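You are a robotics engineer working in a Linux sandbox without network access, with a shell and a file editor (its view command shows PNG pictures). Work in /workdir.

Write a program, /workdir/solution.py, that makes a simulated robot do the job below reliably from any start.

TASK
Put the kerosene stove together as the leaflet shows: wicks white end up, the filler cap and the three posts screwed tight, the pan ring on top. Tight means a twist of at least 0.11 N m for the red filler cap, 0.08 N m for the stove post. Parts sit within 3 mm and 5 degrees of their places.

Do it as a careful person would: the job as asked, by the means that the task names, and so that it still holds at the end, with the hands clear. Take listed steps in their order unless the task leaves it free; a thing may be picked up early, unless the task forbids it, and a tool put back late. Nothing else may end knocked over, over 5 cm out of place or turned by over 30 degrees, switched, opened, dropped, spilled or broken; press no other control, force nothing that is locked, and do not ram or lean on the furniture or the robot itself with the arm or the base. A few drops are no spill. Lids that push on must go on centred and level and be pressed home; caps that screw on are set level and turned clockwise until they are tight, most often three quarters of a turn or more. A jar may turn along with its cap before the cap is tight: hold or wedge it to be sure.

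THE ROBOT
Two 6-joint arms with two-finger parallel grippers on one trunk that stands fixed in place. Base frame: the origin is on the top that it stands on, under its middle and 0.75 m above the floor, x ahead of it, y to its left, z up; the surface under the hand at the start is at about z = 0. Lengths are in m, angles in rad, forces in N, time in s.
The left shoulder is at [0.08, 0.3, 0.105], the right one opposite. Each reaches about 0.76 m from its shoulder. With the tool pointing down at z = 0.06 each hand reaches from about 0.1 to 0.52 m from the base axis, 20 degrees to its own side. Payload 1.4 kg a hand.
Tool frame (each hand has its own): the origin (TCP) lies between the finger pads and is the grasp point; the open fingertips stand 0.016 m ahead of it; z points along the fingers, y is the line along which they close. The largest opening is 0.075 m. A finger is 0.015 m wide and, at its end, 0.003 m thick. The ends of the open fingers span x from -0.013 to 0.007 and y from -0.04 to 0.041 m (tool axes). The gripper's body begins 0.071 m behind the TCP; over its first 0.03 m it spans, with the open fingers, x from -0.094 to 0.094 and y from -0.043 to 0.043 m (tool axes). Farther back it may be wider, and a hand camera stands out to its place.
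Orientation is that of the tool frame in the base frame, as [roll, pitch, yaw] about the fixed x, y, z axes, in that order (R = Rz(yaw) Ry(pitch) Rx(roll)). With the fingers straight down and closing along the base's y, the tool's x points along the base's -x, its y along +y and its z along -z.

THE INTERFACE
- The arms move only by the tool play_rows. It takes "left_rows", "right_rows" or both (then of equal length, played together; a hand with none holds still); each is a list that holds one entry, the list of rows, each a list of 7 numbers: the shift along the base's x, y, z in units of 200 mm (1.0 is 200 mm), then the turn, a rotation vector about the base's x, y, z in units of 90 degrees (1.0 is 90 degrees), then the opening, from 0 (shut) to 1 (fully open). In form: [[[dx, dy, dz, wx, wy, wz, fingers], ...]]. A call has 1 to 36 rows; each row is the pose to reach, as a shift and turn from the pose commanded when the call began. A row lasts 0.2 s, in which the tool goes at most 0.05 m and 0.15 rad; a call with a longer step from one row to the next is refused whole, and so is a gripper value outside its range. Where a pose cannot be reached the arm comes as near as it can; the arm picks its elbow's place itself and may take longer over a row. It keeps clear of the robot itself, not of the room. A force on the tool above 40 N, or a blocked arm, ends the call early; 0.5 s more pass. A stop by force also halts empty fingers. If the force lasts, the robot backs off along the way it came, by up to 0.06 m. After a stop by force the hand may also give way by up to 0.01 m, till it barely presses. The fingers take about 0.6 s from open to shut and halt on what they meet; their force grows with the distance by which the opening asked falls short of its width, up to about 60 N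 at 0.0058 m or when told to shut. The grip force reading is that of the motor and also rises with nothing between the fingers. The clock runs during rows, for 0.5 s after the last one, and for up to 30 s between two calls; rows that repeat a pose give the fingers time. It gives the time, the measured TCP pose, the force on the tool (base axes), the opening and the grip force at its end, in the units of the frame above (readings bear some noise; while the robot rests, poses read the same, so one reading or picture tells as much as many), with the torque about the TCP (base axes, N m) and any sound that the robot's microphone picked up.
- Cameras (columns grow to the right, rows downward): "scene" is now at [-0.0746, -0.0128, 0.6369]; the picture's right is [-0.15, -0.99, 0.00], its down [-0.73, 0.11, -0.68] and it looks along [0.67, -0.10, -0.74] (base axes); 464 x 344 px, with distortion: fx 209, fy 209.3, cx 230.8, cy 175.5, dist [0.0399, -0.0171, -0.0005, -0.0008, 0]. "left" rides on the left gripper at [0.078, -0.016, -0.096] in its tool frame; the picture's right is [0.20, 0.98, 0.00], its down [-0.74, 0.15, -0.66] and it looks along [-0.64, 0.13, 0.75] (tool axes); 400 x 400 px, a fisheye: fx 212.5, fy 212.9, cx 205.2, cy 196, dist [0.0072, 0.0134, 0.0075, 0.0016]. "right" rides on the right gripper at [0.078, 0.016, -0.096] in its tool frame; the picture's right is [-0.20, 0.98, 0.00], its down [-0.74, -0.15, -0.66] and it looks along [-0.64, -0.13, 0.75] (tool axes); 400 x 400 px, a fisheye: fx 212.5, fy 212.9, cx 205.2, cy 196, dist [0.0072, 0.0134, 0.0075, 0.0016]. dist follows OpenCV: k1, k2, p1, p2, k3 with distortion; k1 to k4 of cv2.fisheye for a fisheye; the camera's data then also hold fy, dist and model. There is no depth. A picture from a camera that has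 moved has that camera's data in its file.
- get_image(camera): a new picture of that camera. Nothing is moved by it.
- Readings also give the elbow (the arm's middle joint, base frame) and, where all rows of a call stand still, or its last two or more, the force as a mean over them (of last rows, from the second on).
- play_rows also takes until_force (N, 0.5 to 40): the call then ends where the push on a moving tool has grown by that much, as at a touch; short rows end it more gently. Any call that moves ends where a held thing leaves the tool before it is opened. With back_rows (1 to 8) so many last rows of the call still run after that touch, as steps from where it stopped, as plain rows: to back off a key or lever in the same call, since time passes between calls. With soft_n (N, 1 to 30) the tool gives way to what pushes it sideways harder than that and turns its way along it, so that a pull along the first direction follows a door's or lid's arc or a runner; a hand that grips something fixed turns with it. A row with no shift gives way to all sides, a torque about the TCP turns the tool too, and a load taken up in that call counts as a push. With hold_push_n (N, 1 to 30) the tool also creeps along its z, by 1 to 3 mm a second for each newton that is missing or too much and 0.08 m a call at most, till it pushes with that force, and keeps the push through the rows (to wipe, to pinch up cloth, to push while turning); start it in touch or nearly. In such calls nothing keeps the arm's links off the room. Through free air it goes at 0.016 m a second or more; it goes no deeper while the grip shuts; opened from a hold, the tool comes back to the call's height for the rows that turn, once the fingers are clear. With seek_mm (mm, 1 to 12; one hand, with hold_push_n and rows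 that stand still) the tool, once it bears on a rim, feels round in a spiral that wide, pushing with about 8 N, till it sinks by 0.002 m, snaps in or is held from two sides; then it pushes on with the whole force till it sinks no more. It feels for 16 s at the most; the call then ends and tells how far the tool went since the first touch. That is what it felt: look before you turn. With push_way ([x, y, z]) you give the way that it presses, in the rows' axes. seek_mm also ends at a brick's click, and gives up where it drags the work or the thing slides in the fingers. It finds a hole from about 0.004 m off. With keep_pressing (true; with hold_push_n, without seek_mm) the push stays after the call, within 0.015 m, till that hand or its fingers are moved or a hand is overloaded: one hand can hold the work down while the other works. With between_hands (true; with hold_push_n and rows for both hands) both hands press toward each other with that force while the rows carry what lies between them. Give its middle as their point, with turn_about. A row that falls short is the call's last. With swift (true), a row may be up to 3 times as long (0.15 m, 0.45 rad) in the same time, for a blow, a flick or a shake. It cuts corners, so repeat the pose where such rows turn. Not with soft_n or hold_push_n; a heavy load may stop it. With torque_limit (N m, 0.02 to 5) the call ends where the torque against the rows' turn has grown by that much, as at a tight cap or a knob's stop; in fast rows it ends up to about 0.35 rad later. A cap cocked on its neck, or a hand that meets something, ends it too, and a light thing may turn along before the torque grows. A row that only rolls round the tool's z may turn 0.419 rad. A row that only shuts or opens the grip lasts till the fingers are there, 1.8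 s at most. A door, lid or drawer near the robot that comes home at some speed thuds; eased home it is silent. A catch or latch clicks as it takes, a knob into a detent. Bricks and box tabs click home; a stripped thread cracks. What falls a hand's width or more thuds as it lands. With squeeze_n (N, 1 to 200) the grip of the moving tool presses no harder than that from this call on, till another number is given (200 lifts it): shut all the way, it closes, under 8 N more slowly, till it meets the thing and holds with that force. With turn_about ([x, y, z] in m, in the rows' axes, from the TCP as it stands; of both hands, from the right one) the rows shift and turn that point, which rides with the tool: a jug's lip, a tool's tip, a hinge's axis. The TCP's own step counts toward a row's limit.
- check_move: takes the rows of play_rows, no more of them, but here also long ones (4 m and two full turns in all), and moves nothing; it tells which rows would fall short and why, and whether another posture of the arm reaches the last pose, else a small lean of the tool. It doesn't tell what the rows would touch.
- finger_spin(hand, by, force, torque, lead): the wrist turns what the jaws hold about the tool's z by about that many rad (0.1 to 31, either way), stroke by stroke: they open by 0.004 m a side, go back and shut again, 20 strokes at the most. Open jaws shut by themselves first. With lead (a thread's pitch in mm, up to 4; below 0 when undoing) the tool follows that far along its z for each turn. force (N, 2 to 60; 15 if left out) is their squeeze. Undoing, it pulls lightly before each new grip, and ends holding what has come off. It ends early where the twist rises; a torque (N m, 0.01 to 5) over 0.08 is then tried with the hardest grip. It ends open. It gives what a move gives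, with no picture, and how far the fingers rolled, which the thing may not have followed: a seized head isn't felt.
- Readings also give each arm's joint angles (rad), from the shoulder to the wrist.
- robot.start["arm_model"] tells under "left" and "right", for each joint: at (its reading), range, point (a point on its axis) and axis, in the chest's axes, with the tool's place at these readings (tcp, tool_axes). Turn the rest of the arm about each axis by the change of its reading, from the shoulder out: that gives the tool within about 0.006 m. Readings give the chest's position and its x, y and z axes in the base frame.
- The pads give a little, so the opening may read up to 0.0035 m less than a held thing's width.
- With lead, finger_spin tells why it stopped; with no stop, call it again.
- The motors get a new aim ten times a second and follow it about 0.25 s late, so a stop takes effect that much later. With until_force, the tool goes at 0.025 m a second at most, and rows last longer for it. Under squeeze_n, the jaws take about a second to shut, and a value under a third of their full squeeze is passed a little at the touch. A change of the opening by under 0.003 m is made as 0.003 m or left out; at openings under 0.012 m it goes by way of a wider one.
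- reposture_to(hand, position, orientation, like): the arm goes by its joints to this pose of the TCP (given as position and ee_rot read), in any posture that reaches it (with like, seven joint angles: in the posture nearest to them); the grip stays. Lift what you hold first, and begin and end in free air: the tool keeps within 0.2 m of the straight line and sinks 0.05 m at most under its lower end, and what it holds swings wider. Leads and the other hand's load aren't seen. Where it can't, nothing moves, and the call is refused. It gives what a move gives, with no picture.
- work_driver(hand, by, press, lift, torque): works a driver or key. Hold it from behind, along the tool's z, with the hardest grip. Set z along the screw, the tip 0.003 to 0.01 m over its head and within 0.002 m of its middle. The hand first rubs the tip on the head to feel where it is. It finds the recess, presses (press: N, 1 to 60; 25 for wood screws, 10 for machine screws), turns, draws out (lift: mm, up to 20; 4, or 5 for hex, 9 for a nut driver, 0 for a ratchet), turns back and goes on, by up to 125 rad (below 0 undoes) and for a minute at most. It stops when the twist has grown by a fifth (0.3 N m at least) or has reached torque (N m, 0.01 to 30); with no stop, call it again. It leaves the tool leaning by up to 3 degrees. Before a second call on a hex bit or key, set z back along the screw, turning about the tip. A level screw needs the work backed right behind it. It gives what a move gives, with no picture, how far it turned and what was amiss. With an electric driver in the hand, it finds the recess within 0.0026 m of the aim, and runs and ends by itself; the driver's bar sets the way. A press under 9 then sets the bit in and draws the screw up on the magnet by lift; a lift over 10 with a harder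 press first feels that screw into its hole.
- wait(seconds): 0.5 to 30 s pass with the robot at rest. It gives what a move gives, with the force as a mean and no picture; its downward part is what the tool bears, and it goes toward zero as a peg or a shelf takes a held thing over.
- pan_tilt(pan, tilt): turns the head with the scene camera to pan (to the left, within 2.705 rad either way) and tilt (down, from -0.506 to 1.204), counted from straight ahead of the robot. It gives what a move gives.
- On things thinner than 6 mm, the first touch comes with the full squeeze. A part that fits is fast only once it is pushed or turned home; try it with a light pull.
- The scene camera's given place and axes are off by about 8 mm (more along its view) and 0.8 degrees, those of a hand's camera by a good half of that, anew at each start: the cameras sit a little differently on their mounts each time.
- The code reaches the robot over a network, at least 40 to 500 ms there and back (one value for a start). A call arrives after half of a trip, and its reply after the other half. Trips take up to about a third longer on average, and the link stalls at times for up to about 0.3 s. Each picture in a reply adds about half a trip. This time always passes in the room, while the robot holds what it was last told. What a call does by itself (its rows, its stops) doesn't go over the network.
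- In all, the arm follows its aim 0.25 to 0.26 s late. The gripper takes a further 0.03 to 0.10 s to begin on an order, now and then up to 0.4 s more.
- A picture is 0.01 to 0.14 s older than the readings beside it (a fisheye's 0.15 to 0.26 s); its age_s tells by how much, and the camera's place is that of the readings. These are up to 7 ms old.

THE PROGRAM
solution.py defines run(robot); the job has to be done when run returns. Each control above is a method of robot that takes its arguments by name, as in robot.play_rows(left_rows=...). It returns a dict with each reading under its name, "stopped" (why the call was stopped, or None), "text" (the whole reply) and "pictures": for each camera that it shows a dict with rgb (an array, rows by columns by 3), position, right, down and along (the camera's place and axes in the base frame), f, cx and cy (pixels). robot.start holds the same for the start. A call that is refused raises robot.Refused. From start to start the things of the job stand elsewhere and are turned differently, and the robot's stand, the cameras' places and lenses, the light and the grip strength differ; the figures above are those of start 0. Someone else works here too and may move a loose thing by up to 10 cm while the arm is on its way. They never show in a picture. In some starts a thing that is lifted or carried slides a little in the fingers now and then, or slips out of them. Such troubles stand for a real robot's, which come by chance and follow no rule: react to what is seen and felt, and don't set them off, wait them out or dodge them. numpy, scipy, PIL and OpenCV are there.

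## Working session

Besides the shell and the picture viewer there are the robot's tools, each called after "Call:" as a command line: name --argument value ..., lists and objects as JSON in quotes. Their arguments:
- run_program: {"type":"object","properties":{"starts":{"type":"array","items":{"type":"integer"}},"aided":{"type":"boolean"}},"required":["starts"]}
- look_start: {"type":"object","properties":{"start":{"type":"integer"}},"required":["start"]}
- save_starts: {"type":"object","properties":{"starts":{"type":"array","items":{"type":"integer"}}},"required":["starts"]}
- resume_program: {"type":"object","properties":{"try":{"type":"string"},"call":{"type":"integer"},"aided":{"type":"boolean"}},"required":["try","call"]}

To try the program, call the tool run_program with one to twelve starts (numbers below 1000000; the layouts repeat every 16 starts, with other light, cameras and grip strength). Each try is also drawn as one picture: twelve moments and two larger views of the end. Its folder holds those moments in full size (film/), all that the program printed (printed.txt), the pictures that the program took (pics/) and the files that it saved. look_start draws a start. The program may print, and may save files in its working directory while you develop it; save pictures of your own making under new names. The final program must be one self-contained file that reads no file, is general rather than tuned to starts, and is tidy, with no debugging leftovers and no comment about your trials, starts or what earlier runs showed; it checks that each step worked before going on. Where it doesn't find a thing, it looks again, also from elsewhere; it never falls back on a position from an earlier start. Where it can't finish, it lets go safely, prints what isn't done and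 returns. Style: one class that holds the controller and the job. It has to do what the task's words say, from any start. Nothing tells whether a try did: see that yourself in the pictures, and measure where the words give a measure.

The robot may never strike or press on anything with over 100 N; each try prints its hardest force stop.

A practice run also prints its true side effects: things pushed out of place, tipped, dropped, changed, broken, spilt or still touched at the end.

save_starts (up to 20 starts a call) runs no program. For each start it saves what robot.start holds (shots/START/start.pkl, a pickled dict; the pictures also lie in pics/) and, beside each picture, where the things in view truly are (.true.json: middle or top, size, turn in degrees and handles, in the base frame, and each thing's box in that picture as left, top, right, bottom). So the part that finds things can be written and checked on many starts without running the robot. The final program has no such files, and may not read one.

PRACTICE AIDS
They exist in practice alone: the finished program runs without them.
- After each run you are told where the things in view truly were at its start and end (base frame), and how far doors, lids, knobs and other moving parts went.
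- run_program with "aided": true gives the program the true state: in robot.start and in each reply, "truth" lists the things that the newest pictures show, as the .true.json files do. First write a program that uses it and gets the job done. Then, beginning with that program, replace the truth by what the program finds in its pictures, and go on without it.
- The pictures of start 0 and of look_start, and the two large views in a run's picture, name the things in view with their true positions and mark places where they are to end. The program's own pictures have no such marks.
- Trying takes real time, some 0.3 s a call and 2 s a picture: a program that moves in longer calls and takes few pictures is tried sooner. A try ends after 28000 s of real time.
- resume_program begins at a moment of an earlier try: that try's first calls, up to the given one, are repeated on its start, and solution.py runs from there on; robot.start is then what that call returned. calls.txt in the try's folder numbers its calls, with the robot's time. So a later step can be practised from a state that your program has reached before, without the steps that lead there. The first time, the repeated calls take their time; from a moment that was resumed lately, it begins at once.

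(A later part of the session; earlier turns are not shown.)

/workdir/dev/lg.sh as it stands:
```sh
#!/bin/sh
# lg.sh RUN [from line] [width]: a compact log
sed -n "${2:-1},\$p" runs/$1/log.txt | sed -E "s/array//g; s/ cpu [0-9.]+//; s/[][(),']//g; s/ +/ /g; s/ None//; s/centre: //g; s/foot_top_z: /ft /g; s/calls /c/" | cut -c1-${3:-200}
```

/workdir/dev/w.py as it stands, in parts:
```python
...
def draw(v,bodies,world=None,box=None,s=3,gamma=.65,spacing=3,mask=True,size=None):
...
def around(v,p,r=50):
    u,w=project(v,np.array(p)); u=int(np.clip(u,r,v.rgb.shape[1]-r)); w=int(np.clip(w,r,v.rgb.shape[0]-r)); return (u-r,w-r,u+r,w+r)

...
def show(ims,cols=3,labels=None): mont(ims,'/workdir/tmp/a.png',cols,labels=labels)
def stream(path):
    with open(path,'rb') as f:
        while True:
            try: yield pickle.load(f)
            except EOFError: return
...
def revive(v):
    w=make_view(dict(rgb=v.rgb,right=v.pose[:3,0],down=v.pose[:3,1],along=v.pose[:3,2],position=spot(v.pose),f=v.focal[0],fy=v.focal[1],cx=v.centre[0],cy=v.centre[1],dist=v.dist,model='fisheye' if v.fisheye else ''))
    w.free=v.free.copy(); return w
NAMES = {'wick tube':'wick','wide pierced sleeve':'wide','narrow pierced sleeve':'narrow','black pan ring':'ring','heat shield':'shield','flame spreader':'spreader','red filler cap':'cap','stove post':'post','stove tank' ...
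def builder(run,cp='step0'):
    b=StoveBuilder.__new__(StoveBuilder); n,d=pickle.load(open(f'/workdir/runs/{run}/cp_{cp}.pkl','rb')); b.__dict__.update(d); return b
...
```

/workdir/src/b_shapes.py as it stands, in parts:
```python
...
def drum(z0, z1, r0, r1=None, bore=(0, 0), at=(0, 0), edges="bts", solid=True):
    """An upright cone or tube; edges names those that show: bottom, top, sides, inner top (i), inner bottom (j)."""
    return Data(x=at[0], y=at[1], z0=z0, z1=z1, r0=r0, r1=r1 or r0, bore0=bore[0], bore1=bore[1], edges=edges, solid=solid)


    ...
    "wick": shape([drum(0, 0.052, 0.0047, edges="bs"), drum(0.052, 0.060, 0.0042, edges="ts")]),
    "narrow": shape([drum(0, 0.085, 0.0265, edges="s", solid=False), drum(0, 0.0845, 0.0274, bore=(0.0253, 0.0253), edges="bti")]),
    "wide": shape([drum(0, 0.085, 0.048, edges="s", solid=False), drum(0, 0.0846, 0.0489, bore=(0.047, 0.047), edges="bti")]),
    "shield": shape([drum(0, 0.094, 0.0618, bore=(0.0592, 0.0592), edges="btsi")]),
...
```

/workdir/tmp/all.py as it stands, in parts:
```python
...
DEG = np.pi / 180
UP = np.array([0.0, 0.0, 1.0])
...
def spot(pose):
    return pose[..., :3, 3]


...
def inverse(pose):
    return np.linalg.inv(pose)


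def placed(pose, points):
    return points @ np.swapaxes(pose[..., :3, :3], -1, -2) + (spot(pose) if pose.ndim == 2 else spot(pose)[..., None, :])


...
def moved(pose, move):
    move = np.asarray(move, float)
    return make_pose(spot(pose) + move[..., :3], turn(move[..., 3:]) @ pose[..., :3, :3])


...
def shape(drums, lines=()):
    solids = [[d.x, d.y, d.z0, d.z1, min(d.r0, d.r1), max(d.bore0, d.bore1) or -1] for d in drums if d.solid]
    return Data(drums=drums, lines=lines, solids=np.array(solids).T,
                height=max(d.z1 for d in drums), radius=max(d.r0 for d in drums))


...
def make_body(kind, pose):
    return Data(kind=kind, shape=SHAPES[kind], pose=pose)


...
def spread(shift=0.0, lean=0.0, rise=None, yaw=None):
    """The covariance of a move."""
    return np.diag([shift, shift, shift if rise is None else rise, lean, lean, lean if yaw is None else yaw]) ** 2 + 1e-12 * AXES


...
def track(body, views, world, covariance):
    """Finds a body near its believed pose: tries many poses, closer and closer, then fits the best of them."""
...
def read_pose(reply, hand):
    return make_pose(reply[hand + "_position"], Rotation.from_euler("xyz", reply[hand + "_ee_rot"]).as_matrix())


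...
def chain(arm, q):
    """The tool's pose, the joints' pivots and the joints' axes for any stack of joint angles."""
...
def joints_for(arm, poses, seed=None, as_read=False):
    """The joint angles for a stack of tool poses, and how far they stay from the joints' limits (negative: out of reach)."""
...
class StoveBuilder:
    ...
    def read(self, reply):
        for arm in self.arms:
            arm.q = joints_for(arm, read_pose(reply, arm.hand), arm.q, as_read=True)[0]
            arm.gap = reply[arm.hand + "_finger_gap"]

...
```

```bash
cd /workdir && dev/lg.sh 012_start4 17 170 | grep -v stroke | head -70
```

```text
26 === PICK cap right score -1.50 pitch 32 az 30 0 sweep 60 45. 184.7 -0. t 51.8
27 !! play_rows {right hand out of reach approached as far as the arm can: row 18 row 18: the arm would meet the other arm; short by 0.009 m and 0.0 rad}
28 PRINT the right hand was stopped on its way; trying again
29 set_fingers c1 right gap 0.048 0.0
30 glide c1 right True 0.7 -0.2 3.6 0.3 -0.2 -0.1
31 travel c1 left -0.3 0.4 -1. t 88.2
32 travel c1 right 0.7 0.4 1. t 92.9
34 find_stove c4 311.6 -45. 9. 0. -0. 0.3 reg 250/273 277/313 194/241 302/325
34 === PICK cap right score -1.51 pitch 32 az 30 0 sweep 60 46. 184.8 -0. t 92.9
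35 travel c1 right -0.2 -3.3 -0.9 t 98.4
37 glide c1 right True 1.8 -0.3 1.3 0. 0.3 0.1
38 settle c1 0.9 -0.3 -2.7 -0.2 0.9 0.3
39 set_fingers c1 right gap 0.0289 34.6
40 glide c1 right True 0.4 -0. -10.3 -0.9 0.5 -0.1
40 picked cert 0.72 44.2 185.8 -0.2 -0. 0. 29.7 gap 0.0289 TRUE 45. 183. 33 tilt 1 
41 !! play_rows {left hand out of reach approached as far as the arm can: row 19 row 19: the arm would meet the other arm; short by 0.013 m and 0.035 rad}
42 PRINT the left hand was stopped on its way; trying again
43 !! play_rows {right hand out of reach approached as far as the arm can: row 6 row 6: the arm would meet the other arm; short by 0.007 m and 0.017 rad}
44 glide c2 right False 0.3 -1. -18.8 -0.2 0.1 -0.1
45 travel c1 left 0. 0.3 0.7 t 119.9
46 travel c1 right -1. 0.8 -0.6 t 124.8
48 find_stove c4 311.7 -44.8 9. -0. 0. 0.3 reg 203/246 316/334
49 travel c1 right 1.7 -0.2 -1.6 t 130.2
50 glide c1 right True 1.2 -0.9 1.8 0.3 0. -0. 
51 set_fingers c1 right gap 0.048 0.1
52 glide c1 right True 0.1 -1.9 -11.8 -0.9 0.5 -0.1
52 === PICK cap right score -1.51 pitch 32 az 30 0 sweep 60 44.1 185.5 -0.2 t 137.2
53 travel c1 right 1.5 -1.5 -9.6 t 139.5
55 glide c1 right True 1.4 1.6 2.7 0.4 -0. -0.3
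57 settle c2 0. 1.1 -1.8 -0.2 0.4 -0.2
58 set_fingers c1 right gap 0.0289 34.4
59 glide c1 right True 0.2 -1.9 -12.5 -1.1 0.7 -0.1
59 picked cert 0.68 47.6 184.3 0.1 -0. 0. 29.7 gap 0.0289 TRUE 45. 182. 31 tilt 1 
60 !! play_rows {left hand out of reach approached as far as the arm can: row 17 row 17: the arm would meet the other arm; short by 0.034 m and 0.105 rad}
61 PRINT the left hand was stopped on its way; trying again
62 !! play_rows {right hand out of reach approached as far as the arm can: row 4 row 4: the arm would meet the other arm; short by 0.006 m and 0.0 rad}
63 glide c2 right False -1.1 -0.8 -31.5 -0.3 0.1 -0. 
64 travel c1 left 2. -0.7 -2.6 t 161.1
65 travel c1 right -1.2 -0.2 0.4 t 166.2
67 find_stove c4 311.7 -44.6 9. 0. 0. 0.2 reg 202/247 312/334
68 travel c1 left 2. 1. -1.1 t 171.7
70 travel c1 right 0.5 0.8 -1.8 t 176.0
72 glide c1 right True 0.7 0.8 -1.1 0.2 0.3 -0.3
74 find_held c2 reg 260/316 229/296 396/497 35 36 14 14 at -97. -0.4 81.7 -0.2 0.5 -0.6 pinch 2.4 1.1 10.5 TRUE -98. 0. 82 tilt 1 
75 settle c1 0.2 -0.5 -0.1 -1.7 1.3 -1.1
77 glide c1 right True 0.6 -0.2 3. -0.2 0.2 0.4
79 find_held c2 reg 176/235 367/464 35 36 12 12 at -96.7 -0.1 66.4 -0.1 0.7 0.6 pinch 3.1 1. 10.1 TRUE -97. 0. 66 tilt 0 
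79 put c12 t 186.2
80 travel c1 left -1.5 -1.2 1.5 t 191.8
117 set_fingers c1 right gap 0.0289 30.0
120 set_fingers c1 right gap 0.0285 30.4
123 set_fingers c1 right gap 0.0293 30.4
126 set_fingers c1 right gap 0.0289 33.9
129 set_fingers c1 right gap 0.0289 29.8
130 !! play_rows {stopped: stopped in row 11 right hand: the torque grew by the amount asked; the commanded pose is now the measured one stopped in row 11 right hand: the
132 set_fingers c1 right gap 0.0289 33.4
135 set_fingers c1 right gap 0.0289 29.9
138 set_fingers c1 right gap 0.0289 33.5
141 set_fingers c1 right gap 0.0289 29.9
144 set_fingers c1 right gap 0.0289 29.5
147 set_fingers c1 right gap 0.0289 32.2
150 set_fingers c1 right gap 0.0293 6.1
150 PRINT the filler cap doesnt get tight; trying again
151 !! play_rows {stopped: stopped in row 9 right hand: the held thing left the tool; the commanded pose is now the measured one stopped in row 9 right hand: the held thi
151 PRINT the filler cap slipped out of the right hand; trying again
152 set_fingers c1 right gap 0.0378 0.0
153 glide c1 right True -0.2 -0.8 -1.8 -0.1 0.1 0.1
154 travel c1 right 0.2 0.7 -0.1 t 468.4
156 find_stove c3 308.2 -45.1 9. 0. -0. 0.2 reg 195/241 299/321
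157 travel c1 right 3.4 0.9 2.1 t 472.8
```

```bash
cd /workdir && grep -ah "out of reach" runs/*/log.txt | sed -E 's/.*(the arm would[^;]*|[^:]*);? short.*/\1/' | sort | uniq -c | sort -rn | head; cat > dev/g11.py <<'EOF'
exec(open('/workdir/dev/w.py').read())
def segd(a,b,c,d):
    s=np.linspace(0,1,21)[:,None]; return cdist(a+s*(b-a),c+s*(d-c)).min()
def parts(arm,q):
    pose,piv,_=chain(arm,q); cam=placed(pose,np.array([[0.083,-0.016*arm.side,-0.11],[-0.045,0,-0.064],[-0.045,0,-0.17],[0,0,0.],[0,0,-.07]]))
    return dict(upper=(piv[1],piv[2]),fore=(piv[2],piv[3]),wr=(piv[3],piv[4]),hand=(cam[2],cam[1]),cam=(cam[0],cam[0]),fing=(cam[4],cam[3]))
rows=[]
for run in sorted(glob.glob('/workdir/runs/012*')):
    run=os.path.basename(run); b=builder(run); best=[]
    for a in b.arms: a.q=a.rest
    S=stream(f'/workdir/runs/{run}/log.pkl'); next(S)
    for n,name,kw,o in S:
        if 'left_position' not in o: continue
        for a in b.arms: a.q=joints_for(a,read_pose(o,a.hand),a.q,as_read=True)[0]
        A,B=[parts(a,a.q) for a in b.arms]
        D=sorted((round(segd(*A[i],*B[j])*1000),i,j) for i in A for j in B)
        hit=[k for k in o if 'out of reach' in k]
        if hit: print(run,n,hit[0][:5],str(o[hit[0]])[-75:],D[:4])
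        else: best.append((D[:2],n))
    print(run,'closest fine',sorted(best)[:3])
EOF
python3 dev/g11.py | cut -c1-260
```

```text
     15 
012_start0 32 left   (row 20: the arm would meet the other arm; short by 0.024 m and 0.052 rad) [(98, 'fing', 'hand'), (107, 'fing', 'wr'), (111, 'fing', 'fore'), (113, 'fing', 'cam')]
012_start0 35 left  2 (row 2: the arm would meet the other arm; short by 0.005 m and 0.017 rad) [(81, 'fing', 'cam'), (106, 'fing', 'hand'), (116, 'hand', 'wr'), (119, 'hand', 'fore')]
012_start0 37 right w 3 (row 3: the arm would meet the other arm; short by 0.004 m and 0.0 rad) [(75, 'fing', 'cam'), (109, 'fing', 'hand'), (117, 'hand', 'wr'), (118, 'hand', 'hand')]
012_start0 52 left   (row 16: the arm would meet the other arm; short by 0.012 m and 0.035 rad) [(44, 'fing', 'cam'), (102, 'wr', 'wr'), (103, 'hand', 'hand'), (109, 'hand', 'cam')]
012_start0 53 left  1 (row 1: the arm would meet the other arm; short by 0.027 m and 0.122 rad) [(44, 'fing', 'cam'), (101, 'wr', 'wr'), (103, 'hand', 'hand'), (109, 'hand', 'cam')]
012_start0 closest fine [([(75, 'fing', 'cam'), (109, 'fing', 'hand')], 38), ([(81, 'fing', 'cam'), (106, 'fing', 'hand')], 34), ([(81, 'fing', 'cam'), (106, 'fing', 'hand')], 36)]
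012_start10 closest fine [([(75, 'fing', 'fing'), (104, 'fing', 'hand')], 399), ([(75, 'fing', 'fing'), (105, 'fing', 'hand')], 372), ([(76, 'fing', 'fing'), (106, 'fing', 'hand')], 391)]
012_start11 86 left  6: joint 4 at its end (1 is at the shoulder); short by 0.003 m and 0.0 rad) [(211, 'cam', 'upper'), (240, 'wr', 'upper'), (254, 'wr', 'fore'), (263, 'fore', 'fore')]
012_start11 closest fine [([(75, 'hand', 'fing'), (99, 'fing', 'fing')], 163), ([(75, 'hand', 'fing'), (99, 'fing', 'fing')], 166), ([(79, 'fing', 'fing'), (105, 'hand', 'hand')], 104)]
012_start12 closest fine [([(123, 'hand', 'fing'), (128, 'wr', 'hand')], 60), ([(127, 'hand', 'fing'), (136, 'wr', 'hand')], 43), ([(129, 'hand', 'fing'), (138, 'fing', 'fing')], 47)]
012_start15 355 right  (row 8: the arm would meet the robot's body; short by 0.004 m and 0.0 rad) [(277, 'fing', 'wr'), (297, 'fing', 'hand'), (309, 'hand', 'wr'), (323, 'fing', 'fing')]
012_start15 closest fine [([(71, 'hand', 'fing'), (98, 'fing', 'fing')], 176), ([(71, 'hand', 'fing'), (98, 'fing', 'fing')], 179), ([(74, 'fing', 'fing'), (104, 'fing', 'hand')], 110)]
012_start4 27 right 18 (row 18: the arm would meet the other arm; short by 0.009 m and 0.0 rad) [(132, 'hand', 'wr'), (160, 'fing', 'wr'), (160, 'hand', 'hand'), (165, 'fing', 'hand')]
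012_start4 41 left   (row 19: the arm would meet the other arm; short by 0.013 m and 0.035 rad) [(96, 'fing', 'wr'), (102, 'fing', 'fore'), (130, 'fing', 'hand'), (145, 'cam', 'wr')]
012_start4 43 right 6 (row 6: the arm would meet the other arm; short by 0.007 m and 0.017 rad) [(86, 'fing', 'wr'), (95, 'fing', 'fore'), (118, 'fing', 'hand'), (135, 'hand', 'wr')]
012_start4 60 left   (row 17: the arm would meet the other arm; short by 0.034 m and 0.105 rad) [(99, 'fing', 'fore'), (99, 'fing', 'wr'), (159, 'cam', 'wr'), (160, 'fing', 'hand')]
012_start4 62 right w 4 (row 4: the arm would meet the other arm; short by 0.006 m and 0.0 rad) [(95, 'fing', 'fore'), (95, 'fing', 'wr'), (157, 'cam', 'wr'), (157, 'fing', 'hand')]
012_start4 closest fine [([(83, 'fing', 'wr'), (94, 'fing', 'fore')], 44), ([(95, 'fing', 'fore'), (95, 'fing', 'wr')], 63), ([(97, 'fing', 'wr'), (102, 'fing', 'fore')], 42)]
012_start7 closest fine [([(84, 'fing', 'fing'), (117, 'fing', 'hand')], 329), ([(86, 'fing', 'fing'), (125, 'hand', 'hand')], 328), ([(86, 'fing', 'fing'), (126, 'hand', 'hand')], 324)]
012_start9 closest fine [([(120, 'hand', 'fing'), (136, 'fing', 'fing')], 40), ([(124, 'hand', 'fing'), (139, 'fing', 'fing')], 41), ([(128, 'hand', 'fing'), (134, 'fing', 'fing')], 39)]
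```

```bash
cd /workdir && cat > dev/g12.py <<'EOF'
import sys,re,glob
for f in sorted(glob.glob(f'/workdir/runs/{sys.argv[1]}*/log.txt')):
    print(f.split('/')[-2]); out=None
    for l in open(f,errors='ignore'):
        if '=== PICK' in l or 'SEAT' in l:
            if out and out[1]: print('  ',out[0],' '.join(out[1]))
            out=None
            if 'PICK cap' in l or 'PICK post' in l: w=l.split(); out=[' '.join([w[0]]+w[3:5])+' sw'+w[w.index('sweep')+1],[],0,False]
        if out and ' set_fingers ' in l: out[3]=True
        if out and ' stroke ' in l:
            m=re.search(r'\((True|False), (-?\d+), .gap., ([\d.]+)',l); a=int(m[2])
            if a>0 or m[1]=='False':
                out[2]+=a
                if out[3] or m[1]=='False': out[1].append(f"{a}{'' if m[1]=='True' else '!'}({out[2]})")
            out[3]=False
    if out and out[1]: print('  ',out[0],' '.join(out[1]))
EOF
python3 dev/g12.py 012 | cut -c1-250; for s in 7 10 11 15 4 9 12; do echo "== $s"; tail -n 12 runs/012_start$s/printed.txt | cut -c1-200 | tail -4; done
```

```text
012_start0
012_start10
   [26] cap left sw60 30(30) 59(1094) 31!(1125) 6!(1131)
   [593] post left sw60 29(29) 35!(1425) 58(1483) 1!(1484) 2!(1486)
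   [683] post right sw120 60(60) 61!(1430) 120(1550) 119(1669) 120(1789) 120(1909) 120(2029)
012_start11
   [38] cap left sw120 59(59) 119(1136) 70!(1206) 1!(1207)
   [327] post left sw120 60(60) 64!(1443) 4!(1447)
   [385] post left sw120 60(60) 62!(1449) 4!(1453)
   [443] post right sw60 29(29) 33!(1442) 1!(1443)
012_start12
   [26] cap left sw60 30(30) 46!(1095) 57(1152) 57(1209) 57(1266) 57(1323) 57(1380) 57(1437) 57(1494) 57(1551) 57(1608) 57(1665)
012_start15
   [26] cap left sw120 60(60) 119(1136) 70!(1206) 119(1325) 120(1445) 119(1564) 7!(1571) 7!(1578)
   [379] post left sw120 60(60) 63!(1435) 3!(1438)
   [436] post right sw60 30(30) 34!(1430) 59(1489) 59(1548) 59(1607) 59(1666) 59(1725) 59(1784) 59(1843) 59(1902) 59(1961) 59(2020)
   [575] post right sw60 32(32)
012_start4
   [52] cap right sw60 30(30) 59(1109) 59(1168) 59(1227) 59(1286) 19!(1305) 59(1364) 59(1423) 59(1482) 59(1541) 59(1600) 59(1659)
012_start7
   [26] cap left sw60 29(29) 60(1107) 28!(1135) 4!(1139)
   [362] post left sw60 30(30) 32!(1441) 1!(1442)
   [443] post right sw120 61(61) 62!(1437) 120(1557) 120(1677) 119(1796) 119(1915) 120(2035)
012_start9
   [26] cap left sw60 30(30) 41!(1080) 58(1138) 58(1196) 57(1253) 58(1311) 58(1369) 58(1427) 58(1485) 58(1543) 58(1601) 58(1659)
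== 7
the right hand can't reach its goal; trying again
Stopped: the right hand can't reach its goal. Not fitted: post, post, heat shield, pan ring
the post slipped out of the right hand
calls 519 pics 161 real 3663 cpu 78 MB 321
== 10
the right hand can't reach its goal; trying again
Stopped: the right hand can't reach its goal. Not fitted: post, post, heat shield, pan ring
the post slipped out of the right hand
calls 758 pics 251 real 4805 cpu 113 MB 321
== 11
the filler cap isn't where it was; trying again
The stove is assembled.
calls 597 pics 188 real 4004 cpu 99 MB 321
== 15
the post isn't where it was; trying again
the post isn't where it was; trying again
Stopped: the post can't be fitted. Not fitted: post, post, heat shield, pan ring
calls 673 pics 191 real 4276 cpu 93 MB 321
== 4
the filler cap slipped out of the right hand; trying again
the filler cap isn't where it was; trying again
Stopped: the filler cap can't be fitted. Not fitted: filler cap, wick, wick, wick, wick, wick, wick, narrow sleeve, wide sleeve, flame spreader, post, post, post, heat shield, pan ring
calls 176 pics 36 real 1349 cpu 37 MB 321
== 9
the left hand can't reach its goal; trying again
the left hand can't reach its goal; trying again
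Stopped: the filler cap can't be fitted. Not fitted: filler cap, wick, wick, wick, wick, wick, wick, narrow sleeve, wide sleeve, flame spreader, post, post, post, heat shield, pan ring
calls 120 pics 19 real 1029 cpu 30 MB 322
== 12
the left hand can't reach its goal; trying again
the left hand can't reach its goal; trying again
Stopped: the filler cap can't be fitted. Not fitted: filler cap, wick, wick, wick, wick, wick, wick, narrow sleeve, wide sleeve, flame spreader, post, post, post, heat shield, pan ring
calls 140 pics 31 real 1101 cpu 32 MB 321
```

```bash
cd /workdir && cat > dev/g13.py <<'EOF'
exec(open('/workdir/dev/w.py').read())
for run in sorted(glob.glob(f'/workdir/runs/{sys.argv[1]}*')):
    run=os.path.basename(run); S=stream(f'/workdir/runs/{run}/log.pkl'); next(S); print(run)
    last=None; pend=None
    def near(T):
        tk=[t for t in T if t['name']=='stove tank']
        if not tk: return None
        tk=tk[0]; out={'tank':(np.round(np.array(tk['centre'][:2])*1000).tolist(),tk['yaw'])}
        for t in T:
            d=np.array(t['centre'][:2])-tk['centre'][:2]
            if NAMES.get(t['name']) in('cap','post') and np.hypot(*d)<.11: out[NAMES[t['name']]+str(round(np.arctan2(d[1],d[0])/DEG/60)%6)]=(round(t['foot_top_z'][0]*1000-9),t['yaw'],t['tilt'])
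        return out
    for n,name,kw,o in S:
        if kw.get('swift') and pend is None: pend=(n,last)
        if o.get('truth') and name=='get_image':
            x=near(o['truth'])
            if x:
                last=x
                if pend:
                    print('  ',pend[0],n,{k:(pend[1].get(k),x[k]) for k in x if pend[1].get(k)!=x[k]}); pend=None
EOF
python3 dev/g13.py 012 | cut -c1-300
```

```text
012_start0
012_start10
   48 94 {'tank': (([320.0, 0.0], -90.0), ([319.0, 0.0], -90.0)), 'cap3': ((66, -20.0, 0), (60, -17.0, 0))}
   621 682 {'tank': (([321.0, 0.0], -90.0), ([321.0, 1.0], -90.0)), 'cap3': ((60, -18.0, 0), (60, -17.0, 0)), 'post0': ((69, -70.0, 0), (64, -71.0, 0))}
012_start11
   58 88 {'tank': (([270.0, 0.0], -90.0), ([269.0, 0.0], -90.0)), 'cap3': ((66, -5.0, 0), (60, -4.0, 0))}
   353 384 {'tank': (([271.0, 0.0], -90.0), ([271.0, 1.0], -90.0)), 'post0': ((69, -80.0, 0), (64, -82.0, 0))}
   411 442 {'tank': (([271.0, 0.0], -90.0), ([271.0, 2.0], -91.0)), 'cap3': ((60, -4.0, 0), (60, -5.0, 0)), 'post2': ((69, -90.0, 0), (64, -90.0, 0))}
   473 528 {'tank': (([272.0, 2.0], -90.0), ([271.0, 2.0], -91.0)), 'post4': ((69, -100.0, 0), (64, -100.0, 0))}
012_start12
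012_start15
   50 94 {'cap3': ((66, -50.0, 0), (60, -49.0, 0))}
   404 435 {'tank': (([271.0, 0.0], -91.0), ([271.0, 1.0], -91.0)), 'post0': ((69, -80.0, 0), (64, -81.0, 0))}
   472 558 {'post2': ((69, -79.0, 0), (64, -81.0, 0))}
   643 649 {}
012_start4
   81 155 {'tank': (([320.0, -50.0], -90.0), ([316.0, -50.0], -90.0)), 'cap3': ((66, -32.0, 0), (60, -32.0, 0))}
012_start7
   47 93 {'tank': (([320.0, 0.0], -90.0), ([319.0, 0.0], -90.0)), 'cap3': ((66, -20.0, 0), (60, -15.0, 0))}
   387 442 {'tank': (([321.0, 0.0], -90.0), ([321.0, 1.0], -90.0)), 'post0': ((69, -70.0, 0), (64, -70.0, 0))}
012_start9
```

```bash
cd /workdir && L=$(grep -an "PICK wide" runs/012_start10/log.txt | head -1 | cut -d: -f1); dev/lg.sh 012_start10 $L 190 | head -42
```

```text
276 === PICK wide right score 1.54 pitch 45 az -20 50 sweep 0 -48.6 -355.1 -0. t 594.0
277 travel c1 right -0.7 -0.3 4.1 t 601.5
279 glide c1 right True 1.4 0.7 1.4 0. -0.1 -0.1
279 settle c0 1.4 0.7 3.4 0. -0.1 -0.1
280 set_fingers c1 right gap 0.0031 34.8
281 glide c1 right True -2.4 -0.5 -6.4 -0.3 1.7 -0. 
281 picked cert 0.60 -49.2 -357.3 0.5 -0. 0. -20. gap 0.0031 TRUE -54. -354. 37 tilt 2 
282 travel c1 left 1. -0.2 2.7 t 612.7
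284 travel c1 right 0.9 1.1 -7.1 t 617.8
286 glide c1 right True 0.7 -0.4 -0.5 0.1 0.7 -0.5
288 find_held c2 reg 198/222 230/281 236/333 116 162 29 61 at -0.9 2.3 116.7 1.6 0.7 49.7 pinch 0.3 47.1 75.4 TRUE 1. -1. 112 tilt 2 
289 settle c1 0. -0.3 -0. -0.6 1.8 -0.6
291 find_held c2 reg 232/280 239/333 112 162 31 62 at -0.6 -0.2 116.8 1.2 0.6 49.6 pinch 0.2 46.8 75.1 TRUE 1. -4. 112 tilt 2 
291 settle c0 -0.2 0.2 0. -0.4 1.8 -0.4
293 glide c1 right True -0.1 2.2 8.6 1.2 -0.3 -0.2
295 find_held c2 reg 217/267 230/307 125 162 24 54 at -1.5 2.8 105.3 0.8 -0.8 49.4 pinch 1.9 45.8 75.4 TRUE 1. 0. 99 tilt 4 
296 glide c1 right True -1.3 0.3 -4.2 -0.2 0.5 0.1
298 find_held c2 reg 226/275 242/325 112 162 22 64 at -1.4 1.2 113.4 -0.5 0.6 50.5 pinch 0.5 46.5 75.7 TRUE 0. -1. 108 tilt 3 
299 settle c1 -0.4 0.6 0.7 -1.7 0.7 0.3
301 glide c1 right True -0.6 2. 8.1 0.7 -0.6 0.3
303 find_held c2 reg 219/265 221/308 120 160 20 48 at -1.4 3.3 105.4 0.4 -1. 50.4 pinch 1.4 44.7 75.6 TRUE 1. 0. 99 tilt 4 
304 glide c1 right True -1.6 0.6 -3.2 -0.6 0.2 0.2
306 find_held c2 reg 225/272 242/326 110 161 21 62 at -4. -2.2 114.6 -0.5 0.4 49.8 pinch 3.4 44.9 75.7 TRUE 1. -3. 109 tilt 3 
307 settle c1 -0.9 -0.2 -4.3 -2.6 0.5 0.4
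309 find_held c2 reg 228/267 232/320 110 158 23 65 at -4.5 -0.3 110.3 -1.3 0.6 50.2 pinch 4.2 42.3 75.5 TRUE 3. -1. 105 tilt 3 
318 settle c9 -1.8 0.2 -2.5 -4.3 -1. 4. 
320 find_held c2 reg 227/262 219/313 121 156 58 112 at -1.8 1.8 108.9 -3.4 0.4 54.2 pinch 2.6 41.9 75.4 TRUE 4. 0. 102 tilt 5 
330 settle c10 -2.7 2.2 -0.3 -4. -1.2 4.9
332 find_held c2 reg 214/266 217/312 110 155 52 112 at -2.8 0.4 112.1 -3.8 0. 54.7 pinch 2.9 41.1 75.4 TRUE 4. -1. 104 tilt 5 
340 settle c8 -1.3 1. 0.8 -4.2 -1.5 4.9
342 glide c1 right True -4.1 2.9 8.3 1. -0.1 0.5
344 find_held c2 reg 200/243 201/287 110 138 21 44 at -4. 5.8 105.2 0.5 -0.6 50.6 pinch 1.5 41.6 75.3 TRUE 1. 0. 99 tilt 4 
345 glide c1 right True -1.9 0.9 -2.7 0.1 0.4 0.1
347 find_held c2 reg 232/277 230/329 114 155 29 63 at -1.5 0.3 114.8 -0.3 0.5 50.4 pinch 1.8 41.4 75.8 TRUE 4. -4. 110 tilt 3 
354 settle c7 -1.1 1.3 1.4 -1.8 0.4 1.1
356 glide c1 right True -2.7 1.5 11.3 0.9 -0.3 0.5
358 find_held c2 reg 222/268 225/314 106 155 30 63 at -3.4 1.5 108.6 0.2 -0.9 50.2 pinch 3.7 40.3 75.6 TRUE 4. -2. 102 tilt 4 
358 PRINT the wide sleeve wont go on; trying again
359 glide c1 right True -1.4 1. -0.4 0. 0. 0.3
360 travel c1 left 0.9 -1.6 -1.7 t 713.0
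361 travel c1 right 1. -0.4 5.2 t 720.0
363 find_stove c4 321.7 13. 9. 0. 0. 0. reg 178/213 148/173
```

```bash
cd /workdir && grep -ah "!!" runs/012*/log.txt | sed -E 's/^\[[0-9]+\] +//; s/row [0-9]+//g' | cut -c1-150 | sort | uniq -c | sort -rn | head -20
```

```text
     22 !! play_rows {'stopped': 'stopped in  (left hand): the torque grew by the amount asked; the commanded pose is now the measured one', 'stopped in  (lef
      6 !! play_rows {'stopped': 'stopped in  (right hand): the torque grew by the amount asked; the commanded pose is now the measured one', 'stopped in  (ri
      5 !! play_rows {'stopped': 'stopped in  (right hand): the held thing left the tool; the commanded pose is now the measured one', 'stopped in  (right han
      2 !! play_rows {'stopped': 'stopped in  (left hand): the held thing left the tool; the commanded pose is now the measured one', 'stopped in  (left hand)
      1 !! play_rows {'right hand out of reach, approached as far as the arm can': ' (: the arm would meet the other arm; short by 0.009 m and 0.0 rad)'}
      1 !! play_rows {'right hand out of reach, approached as far as the arm can': ' (: the arm would meet the other arm; short by 0.007 m and 0.017 rad)'}
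      1 !! play_rows {'right hand out of reach, approached as far as the arm can': ' (: the arm would meet the other arm; short by 0.006 m and 0.0 rad)'}
      1 !! play_rows {'right hand out of reach, approached as far as the arm can': ' (: the arm would meet the other arm; short by 0.004 m and 0.0 rad)'}
      1 !! play_rows {'right hand out of reach, approached as far as the arm can': " (: the arm would meet the robot's body; short by 0.004 m and 0.0 rad)"}
      1 !! play_rows {'left hand out of reach, approached as far as the arm can': ' (: the arm would meet the other arm; short by 0.034 m and 0.105 rad)'}
      1 !! play_rows {'left hand out of reach, approached as far as the arm can': ' (: the arm would meet the other arm; short by 0.027 m and 0.122 rad)'}
      1 !! play_rows {'left hand out of reach, approached as far as the arm can': ' (: the arm would meet the other arm; short by 0.024 m and 0.052 rad)'}
      1 !! play_rows {'left hand out of reach, approached as far as the arm can': ' (: the arm would meet the other arm; short by 0.013 m and 0.035 rad)'}
      1 !! play_rows {'left hand out of reach, approached as far as the arm can': ' (: the arm would meet the other arm; short by 0.012 m and 0.035 rad)'}
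      1 !! play_rows {'left hand out of reach, approached as far as the arm can': ' (: the arm would meet the other arm; short by 0.005 m and 0.017 rad)'}
      1 !! play_rows {'left hand out of reach, approached as far as the arm can': ' (: joint 4 at its end (1 is at the shoulder); short by 0.003 m and 0.0 rad
```

```bash
cd /workdir && cat > dev/g14.py <<'EOF'
exec(open('/workdir/dev/w.py').read())
run=sys.argv[1]; want=[int(a) for a in sys.argv[2:]]; ims=[]; lab=[]
for n,tag,views,bodies,world in stream(f'/workdir/runs/{run}/views.pkl'):
    if n in want:
        bodies=[make_body(x.kind,x.pose) for x in bodies]; world=[make_body(x.kind,x.pose) for x in world]
        for v in views[:2]:
            v=revive(v); b=bodies[0]; c=spot(b.pose)+UP*b.shape.height/2; r=int(np.clip(1.5*max(b.shape.radius,b.shape.height/2)*212/np.linalg.norm(c-spot(v.pose))+25,45,190))
            ims.append(draw(v,bodies+[world[0]],bodies+world,around(v,c,r),size=520)); lab.append(f'{n} {tag}')
show(ims,2 if len(ims)<=4 else 3,lab)
EOF
python3 dev/g14.py 012_start10 288 295
```

```text
(no output)
```

View /workdir/tmp/a.png

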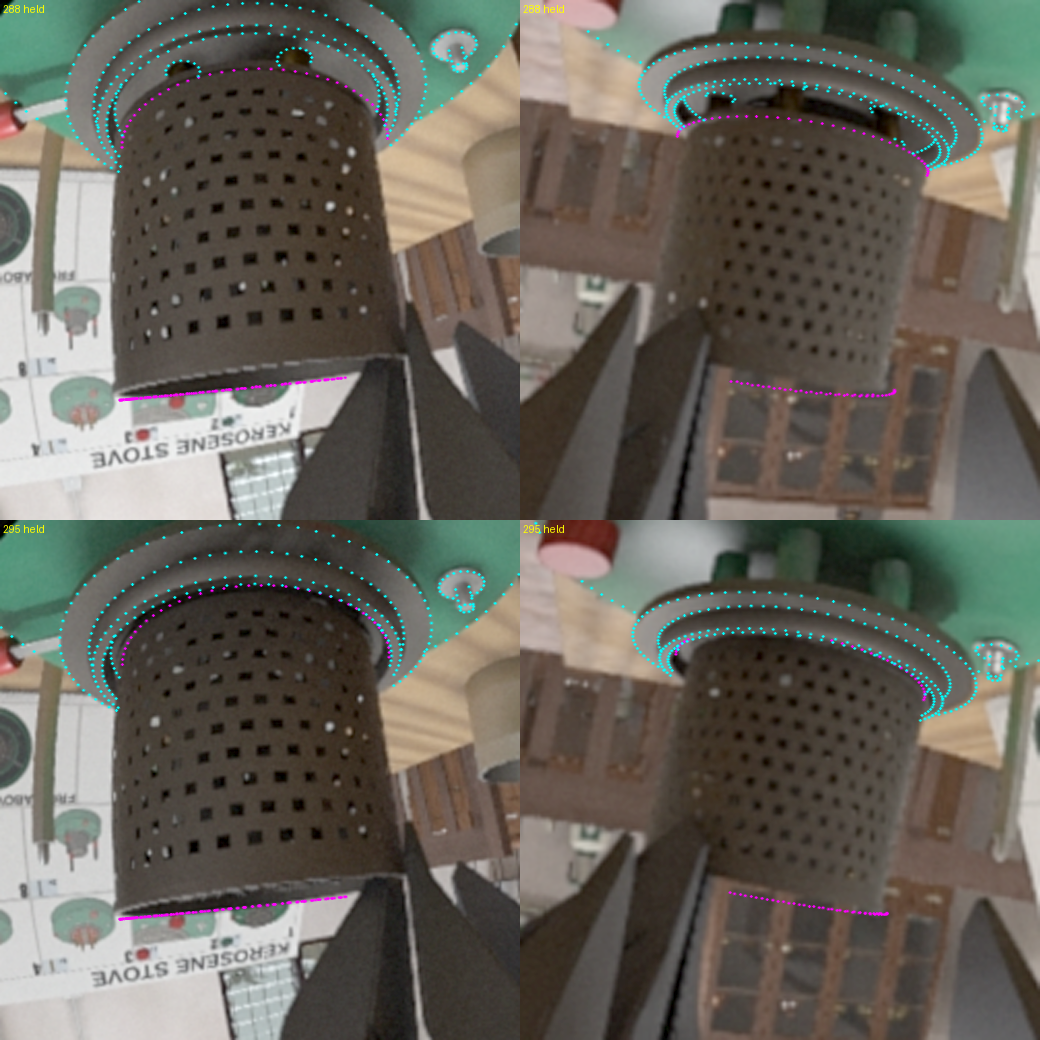

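```bash
cd /workdir && python3 - <<'EOF'
s=open('src/b_shapes.py').read()
s=s.replace('''shape([drum(0, 0.085, 0.0265, edges="s", solid=False), drum(0, 0.0845, 0.0274, bore=(0.0253, 0.0253), edges="bti")])''','''shape([drum(0, 0.0845, 0.0265, bore=(0.0253, 0.0253), edges="si"), drum(0, 0.0845, 0.0274, edges="bt", solid=False)])''')
s=s.replace('''shape([drum(0, 0.085, 0.048, edges="s", solid=False), drum(0, 0.0846, 0.0489, bore=(0.047, 0.047), edges="bti")])''','''shape([drum(0, 0.0846, 0.048, bore=(0.047, 0.047), edges="si"), drum(0, 0.0846, 0.0489, edges="bt", solid=False)])''')
open('src/b_shapes.py','w').write(s)
EOF
cat > dev/g15.py <<'EOF'
# re-tracks held parts of a run from scattered priors
exec(open('/workdir/dev/w.py').read()); import re
kinds=sys.argv[2].split(','); rng=np.random.default_rng(1)
for run in sorted(glob.glob(f'/workdir/runs/{sys.argv[1]}*')):
    run=os.path.basename(run); tr={int(l[1:l.index(']')]):re.sub(r"[][(),']|array",'',l[l.index('TRUE')+5:]).strip() for l in open(f'/workdir/runs/{run}/log.txt') if 'find_held' in l and 'TRUE' in l}; seen={}
    for n,tag,views,bodies,world in stream(f'/workdir/runs/{run}/views.pkl'):
        k=bodies[0].kind
        if tag!='held' or k not in kinds: continue
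        seen[k]=seen.get(k,0)+1
        if seen[k]>4: continue
        views=[revive(v) for v in views]; world=[make_body(x.kind,x.pose) for x in world]; out=[]
        for rep in range(2):
            b=make_body(k,moved(bodies[0].pose,rng.normal(size=6)*[.001,.001,.001,.015,.015,0])); V=[Data(**vars(v)) for v in views]
            track(b,V,world,spread(.002,.025,yaw=.01)); r=inverse(world[0].pose)@b.pose; t=np.arccos(r[2,2])
            out.append(f"{(placed(r,UP*b.shape.height/2)[:2]*1000).round(1)} low {1000*(r[2,3]-np.sin(t)*b.shape.radius):.1f} tilt {t/DEG:.1f} {V[0].matched}/{V[0].visible} {V[1].matched}/{V[1].visible}")
        print(run[4:],n,k,'|',' | '.join(out),'| TRUE',re.sub(' +',' ',tr.get(n,'')))
EOF
python3 dev/g15.py 012 wide,narrow,shield | cut -c1-200; python3 dev/g14.py 012_start10 288 295
```

```text
start10 264 narrow | [ 2.7 -1.5] low 120.6 tilt 0.6 144/162 47/65 | [ 2.7 -1.5] low 120.6 tilt 0.6 145/162 47/65 | TRUE 3. -2. 121 tilt 0
start10 268 narrow | [ 0.4 -0.6] low 119.7 tilt 1.9 133/161 49/66 | [ 0.4 -0.6] low 119.6 tilt 1.9 131/161 49/66 | TRUE 0. -1. 120 tilt 2
start10 272 narrow | [ 0.6 -1.1] low 100.3 tilt 1.0 122/156 45/55 | [ 0.6 -1.1] low 100.2 tilt 1.2 128/156 46/56 | TRUE 1. -1. 100 tilt 1
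start10 288 wide | [ 0.2 -1.2] low 113.4 tilt 1.7 201/224 61/98 | [ 0.2 -1.2] low 113.4 tilt 1.7 198/224 59/99 | TRUE 1. -1. 112 tilt 2
start10 291 wide | [ 0.4 -3.9] low 112.4 tilt 2.5 205/225 68/98 | [ 0.4 -3.9] low 112.4 tilt 2.5 206/225 66/98 | TRUE 1. -4. 112 tilt 2
start10 295 wide | [1.1 0.1] low 99.8 tilt 3.9 189/224 60/83 | [1.1 0.1] low 99.8 tilt 3.9 189/224 59/83 | TRUE 1. 0. 99 tilt 4
start10 298 wide | [-0.5 -1. ] low 108.8 tilt 3.0 202/223 62/100 | [-0.5 -1. ] low 108.8 tilt 3.0 203/224 62/100 | TRUE 0. -1. 108 tilt 3
start11 256 narrow | [ 2.  -1.2] low 115.9 tilt 2.1 113/161 64/81 | [ 2.  -1.2] low 116.0 tilt 1.9 114/162 66/82 | TRUE 2. -1. 116 tilt 1
start11 259 narrow | [ 0.9 -0.3] low 115.9 tilt 2.1 110/161 63/81 | [ 0.9 -0.3] low 115.9 tilt 2.1 109/160 63/81 | TRUE 1. 0. 116 tilt 1
start11 264 narrow | [0.5 0.1] low 100.1 tilt 0.5 109/157 61/72 | [0.5 0.1] low 100.1 tilt 0.4 109/157 59/72 | TRUE 1. 1. 100 tilt 1
start11 280 wide | [-3.3 -1.1] low 116.0 tilt 0.9 187/223 79/105 | [-3.4 -1.1] low 116.0 tilt 0.9 186/223 79/105 | TRUE -3. -1. 116 tilt 1
start11 284 wide | [ 0.2 -1.4] low 119.1 tilt 1.3 187/222 78/103 | [ 0.2 -1.4] low 119.1 tilt 1.3 185/222 77/103 | TRUE 1. -1. 119 tilt 1
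start11 289 wide | [-0.7  1.1] low 99.7 tilt 0.9 167/206 40/80 | [0.4 1.8] low 100.4 tilt 0.2 182/221 37/78 | TRUE -1. 1. 100 tilt 1
start11 541 shield | [-3.3  2.5] low 114.5 tilt 0.9 207/237 64/74 | [-3.2  2.5] low 114.5 tilt 0.9 204/237 64/74 | TRUE -3. 2. 115 tilt 1
start11 544 shield | [0.3 0. ] low 114.3 tilt 1.0 204/237 45/74 | [0.3 0. ] low 114.3 tilt 1.0 204/237 43/74 | TRUE -1. 1. 115 tilt 1
start11 548 shield | [ 1.3 -0.6] low 99.2 tilt 0.8 173/203 42/72 | [ 1.3 -0.6] low 99.2 tilt 0.8 173/204 41/72 | TRUE -1. 0. 100 tilt 1
start15 320 narrow | [ 1.7 -0.6] low 116.5 tilt 1.4 115/155 55/74 | [ 1.7 -0.6] low 116.6 tilt 1.2 115/155 55/74 | TRUE 1. 0. 117 tilt 1
start15 325 narrow | [1.  0.1] low 100.1 tilt 0.2 112/152 57/74 | [1.1 0.1] low 100.0 tilt 0.7 107/151 56/71 | TRUE 1. 0. 100 tilt 1
start15 341 wide | [-2.3 -2.5] low 118.2 tilt 0.5 197/221 63/92 | [-2.3 -2.5] low 118.2 tilt 0.5 198/221 63/92 | TRUE -2. -2. 118 tilt 0
start15 344 wide | [-0.6 -0.4] low 114.7 tilt 1.0 193/221 69/94 | [-0.5 -0.3] low 114.7 tilt 1.0 192/221 71/94 | TRUE 0. 0. 115 tilt 1
start15 348 wide | [2.3 0.7] low 100.2 tilt 0.4 186/221 35/73 | [2.3 0.7] low 100.2 tilt 0.4 184/221 32/73 | TRUE 1. 0. 100 tilt 1
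start7 295 narrow | [ 2.3 -4.7] low 119.8 tilt 0.6 143/167 58/66 | [ 2.4 -4.6] low 119.8 tilt 0.6 144/167 56/65 | TRUE 2. -5. 120 tilt 0
start7 300 narrow | [-0.4 -1. ] low 119.7 tilt 2.1 141/167 58/66 | [-0.4 -1. ] low 119.7 tilt 2.1 142/167 59/66 | TRUE 0. -1. 120 tilt 2
start7 303 narrow | [ 0.3 -1.7] low 120.1 tilt 1.7 148/166 53/65 | [ 0.3 -1.7] low 120.1 tilt 1.7 148/166 51/65 | TRUE 1. -2. 120 tilt 2
start7 307 narrow | [ 0.5 -1.6] low 100.2 tilt 1.1 140/162 45/55 | [ 0.5 -1.6] low 100.2 tilt 1.1 136/162 46/55 | TRUE 1. -1. 100 tilt 1
start7 323 wide | [-0.8 -5.7] low 118.3 tilt 0.4 195/218 76/94 | [ 2.1 -4. ] low 118.2 tilt 0.3 185/217 48/98 | TRUE 0. -6. 118 tilt 0
start7 327 wide | [-2.  -1.2] low 119.8 tilt 0.7 196/219 79/94 | [-2.  -1.1] low 119.8 tilt 0.7 196/219 79/94 | TRUE -1. -1. 119 tilt 1
start7 332 wide | [0.8 0.3] low 99.9 tilt 1.1 187/207 51/77 | [2.6 1.9] low 89.5 tilt 6.6 101/136 53/95 | TRUE 1. 0. 100 tilt 1
```

```bash
cd /workdir && L=$(grep -an "PICK cap" runs/012_start12/log.txt | head -1 | cut -d: -f1); dev/lg.sh 012_start12 $L 170 | head -22; echo; L=$(grep -an "doesn.t get tight" runs/012_start15/log.txt | head -1 | cut -d: -f1); dev/lg.sh 012_start15 $L 170 | grep -v stroke | head -64
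```

```text
26 === PICK cap left score -1.00 pitch 32 az 20 0 sweep 60 45.1 184.6 -0. t 56.0
27 travel c1 left -1.4 -0.5 -3.7 t 84.5
29 glide c1 left True -1.4 -0.7 -1.8 -0.1 0.6 -0.2
29 settle c0 -1.5 -0.7 0.1 -0.1 0.6 -0.2
30 set_fingers c1 left gap 0.029 30.9
31 glide c1 left True -0.6 0.3 -0.7 -0.1 -0.1 0.1
31 picked cert 0.69 44.2 185.2 -0.2 -0. -0. 19.5 gap 0.029 TRUE 44. 186. 44 tilt 0 
32 travel c1 right 3.8 -1. -3. t 98.0
34 travel c1 left 0.9 0.8 -2.2 t 102.5
36 glide c1 left True 1.1 -0.5 -0.1 0.1 -0. 0. 
38 find_held c2 reg 242/296 266/336 211/299 370/477 29 34 11 13 at -95.4 0.4 83.5 0.3 0. 0.1 pinch -1. -0.1 12.6 TRUE -96. 1. 83 tilt 0 
39 settle c1 -0.1 -0. -0.2 1.9 1.8 0.4
41 find_held c2 reg 209/292 370/477 31 34 16 16 at -97.5 -0.9 82.5 -0.2 0.7 0.3 pinch -1.1 -0.3 12.7 TRUE -98. -1. 82 tilt 1 
42 settle c1 -0.5 -0.2 -0. 1.7 1.6 0.3
44 glide c1 left True -0.4 -0.9 3. -0. 0.2 -0.6
46 find_held c2 reg 134/227 343/446 31 33 7 12 at -96.4 4.3 66.7 0. -1.7 -3.3 pinch -1.3 -0.2 12.4 TRUE -97. 0. 66 tilt 0 
47 glide c1 left True -0. 0.8 -2. 0.2 0.3 0.2
49 find_held c2 reg 216/290 374/477 26 34 14 16 at -96.8 -3.4 80.7 0.2 1.1 3. pinch -0.8 -0.6 12.2 TRUE -97. -4. 80 tilt 1 
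51 settle c2 0.1 -0.6 0.4 3.5 1.9 0. 
53 find_held c2 reg 204/283 368/476 30 34 13 15 at -96.8 -0.8 80.7 1.8 0.7 0. pinch -0.9 -0.5 12.3 TRUE -97. -2. 80 tilt 1 
53 settle c0 0.1 -0.3 -0. 3.4 1.5 0. 
55 find_held c2 reg 203/283 364/476 30 34 12 14 at -96.7 -0.8 80.8 1.7 0.4 0. pinch -0.9 -0.5 12.3 TRUE -97. -2. 80 tilt 1 

553 PRINT the post doesnt get tight; trying again
554 glide c1 right True 0.2 -0.3 -20. -3.4 1.1 1.5
555 !! play_rows {stopped: stopped in row 7 right hand: the held thing left the tool; the commanded pose is now the measured one stopped in row 7 right hand: the held thi
555 PRINT the post slipped out of the right hand; trying again
556 set_fingers c1 right gap 0.0278 0.1
557 travel c1 right 2.5 1.6 9.3 t 1338.1
559 find_stove c3 265.5 9.7 9. -0. -0. 0. reg 160/202 191/210
560 travel c1 left 0.8 1.9 -1.6 t 1342.2
562 travel c1 left 1.2 1. -0.9 t 1345.2
563 look_for c4 post 166.5 -1.7 -0. 0. 0. -2.1 post 149.5 -51.8 -0. -0. 0. 23.6
563 === PICK post right score 0.90 pitch 42 az 24 70 sweep 60 149.5 -51.8 -0. t 1345.2
564 travel c1 right 2.5 1.1 7. t 1350.8
565 picked cert -0.03 151.9 -52.7 0.3 0. 0. 23.2 gap 0.04 TRUE 166. -2. 0 tilt 0 
565 PRINT the post isnt where it was; trying again
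566 set_fingers c1 right gap 0.04 0.0
567 glide c1 right True 1.1 1. 3.4 0.7 -0.9 0. 
568 travel c1 left 1. 0.9 -0.1 t 1358.6
569 travel c1 right -1. -0.9 4.8 t 1362.4
571 find_stove c4 265.8 10.7 9. 0. 0. -0.8 reg 170/203 198/211
572 travel c1 right 0.5 1.5 -0.9 t 1366.6
574 travel c1 right -1.2 1.1 1.6 t 1369.6
575 look_for c4 post 166.2 -0.1 -0. 0. 0. -1.2 post 156.9 -8.6 0. -0. -0. -13.5
575 === PICK post right score 0.73 pitch 42 az 58 70 sweep 60 166.2 -0.1 -0. t 1369.6
576 travel c1 right 0.7 -1.5 -0.1 t 1376.7
578 glide c1 right True 0.6 1.1 -4.9 -0.1 0.8 -0.2
578 settle c0 0.5 1.1 -3. -0.1 0.8 -0.2
579 set_fingers c1 right gap 0.0144 28.5
580 glide c1 right True -2.6 -1.5 -2.7 -0.3 0.4 -0.1
580 picked cert 0.56 163.1 0.1 -0.6 0. 0. 58.2 gap 0.0144 TRUE 163. -4. 43 tilt 1 
581 travel c1 left -2.3 0.7 1.7 t 1388.8
583 travel c1 right 9. 5.3 1.6 t 1393.7
585 glide c1 right True 5.8 8.5 8.4 2.3 -1.8 -0.2
587 find_held c2 reg 110/141 115/146 178/313 101 180 107 119 at -27. 92. 96.2 1. -3. 69.7 pinch -1.1 7.3 120.8 TRUE -34. 92. 97 tilt 3 
588 glide c1 right True 14.8 10.6 7.9 2.9 -3.1 -1.6
598 settle c10 4.5 16.8 11.4 9.4 -0.9 -6.3
600 find_held c2 reg 100/150 167/285 78 165 111 126 at -39.4 107.9 101.4 9.8 -7.2 62.8 pinch -10.4 0.4 128.1 TRUE -39. 92. 99 tilt 11 
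601 glide c1 right True 3.2 9.2 8.8 3. -1.3 0.1
611 settle c10 9.6 23.3 14.8 8.7 -4.6 -0.3
613 find_held c2 reg 81/120 189/292 43 164 108 127 at -29.6 105.6 102.3 5.7 -10.8 67.8 pinch -10.2 1.4 127.2 TRUE -40. 90. 100 tilt 12 
614 glide c1 right True 6. 9.1 9.3 2.4 -2.5 -0.5
624 settle c10 8.2 18.1 13.7 7.9 -3.9 -2.9
626 find_held c2 reg 92/131 UNSURE117/297 126 190 39 122 at -48.4 79.3 102.4 4.4 -4.5 65.1 pinch 7.9 -1.4 123. TRUE -44. 88. 99 tilt 11 
627 glide c1 right True -4.9 -1. 2.8 -0.3 0.3 0.5
637 settle c10 -0.9 -2. -0.2 -2.2 -3.1 6. 
639 glide c1 right True -5.3 0.5 1.9 0.2 0.2 0.5
641 find_held c2 reg 115/155 UNSURE124/319 154 195 105 156 at -47.4 79.7 56.9 3.3 -5.1 72.3 pinch 24.8 -2.4 128.6 TRUE -54. 71. 64 tilt 0 
641 put c61 t 1463.8
642 travel c1 left 3.8 -0.3 -4.1 t 1471.3
645 !! play_rows {stopped: stopped in row 13 right hand: the held thing left the tool; the commanded pose is now the measured one stopped in row 13 right hand: the held t
645 PRINT the post slipped out of the right hand; trying again
646 set_fingers c1 right gap 0.0272 0.1
647 glide c1 right True -5.2 -10.2 -7.1 -2.7 1.2 0.1
648 travel c1 right -5. 3. -1.5 t 1490.9
650 find_stove c3 255.5 -1.9 9. 0. 0. 0.5 reg 105/191 133/195
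651 travel c1 left 3.2 -1. -3.5 t 1495.1
653 travel c1 left 1.3 -2.2 -1. t 1498.3
654 look_for c4 post 167. 0.2 0. -0. -0. -14.9 post 138.2 -38.5 -0. -0. 0. 19.4
654 === PICK post left score 1.18 pitch 42 az -74 -60 sweep 120 167. 0.2 0. t 1498.3
655 travel c1 left 0.8 0.7 -1.8 t 1505.0
656 picked cert 0.07 164.4 -0.7 0.1 0. -0. -74.3 gap 0.04 TRUE 90. 11. 64 tilt 0 
656 PRINT the post isnt where it was; trying again
657 set_fingers c1 left gap 0.04 0.0
658 glide c1 left True 0.9 -0.6 1.1 -0.1 -0.1 -0.1
659 travel c1 left 1. -0.2 -0.5 t 1513.3
```

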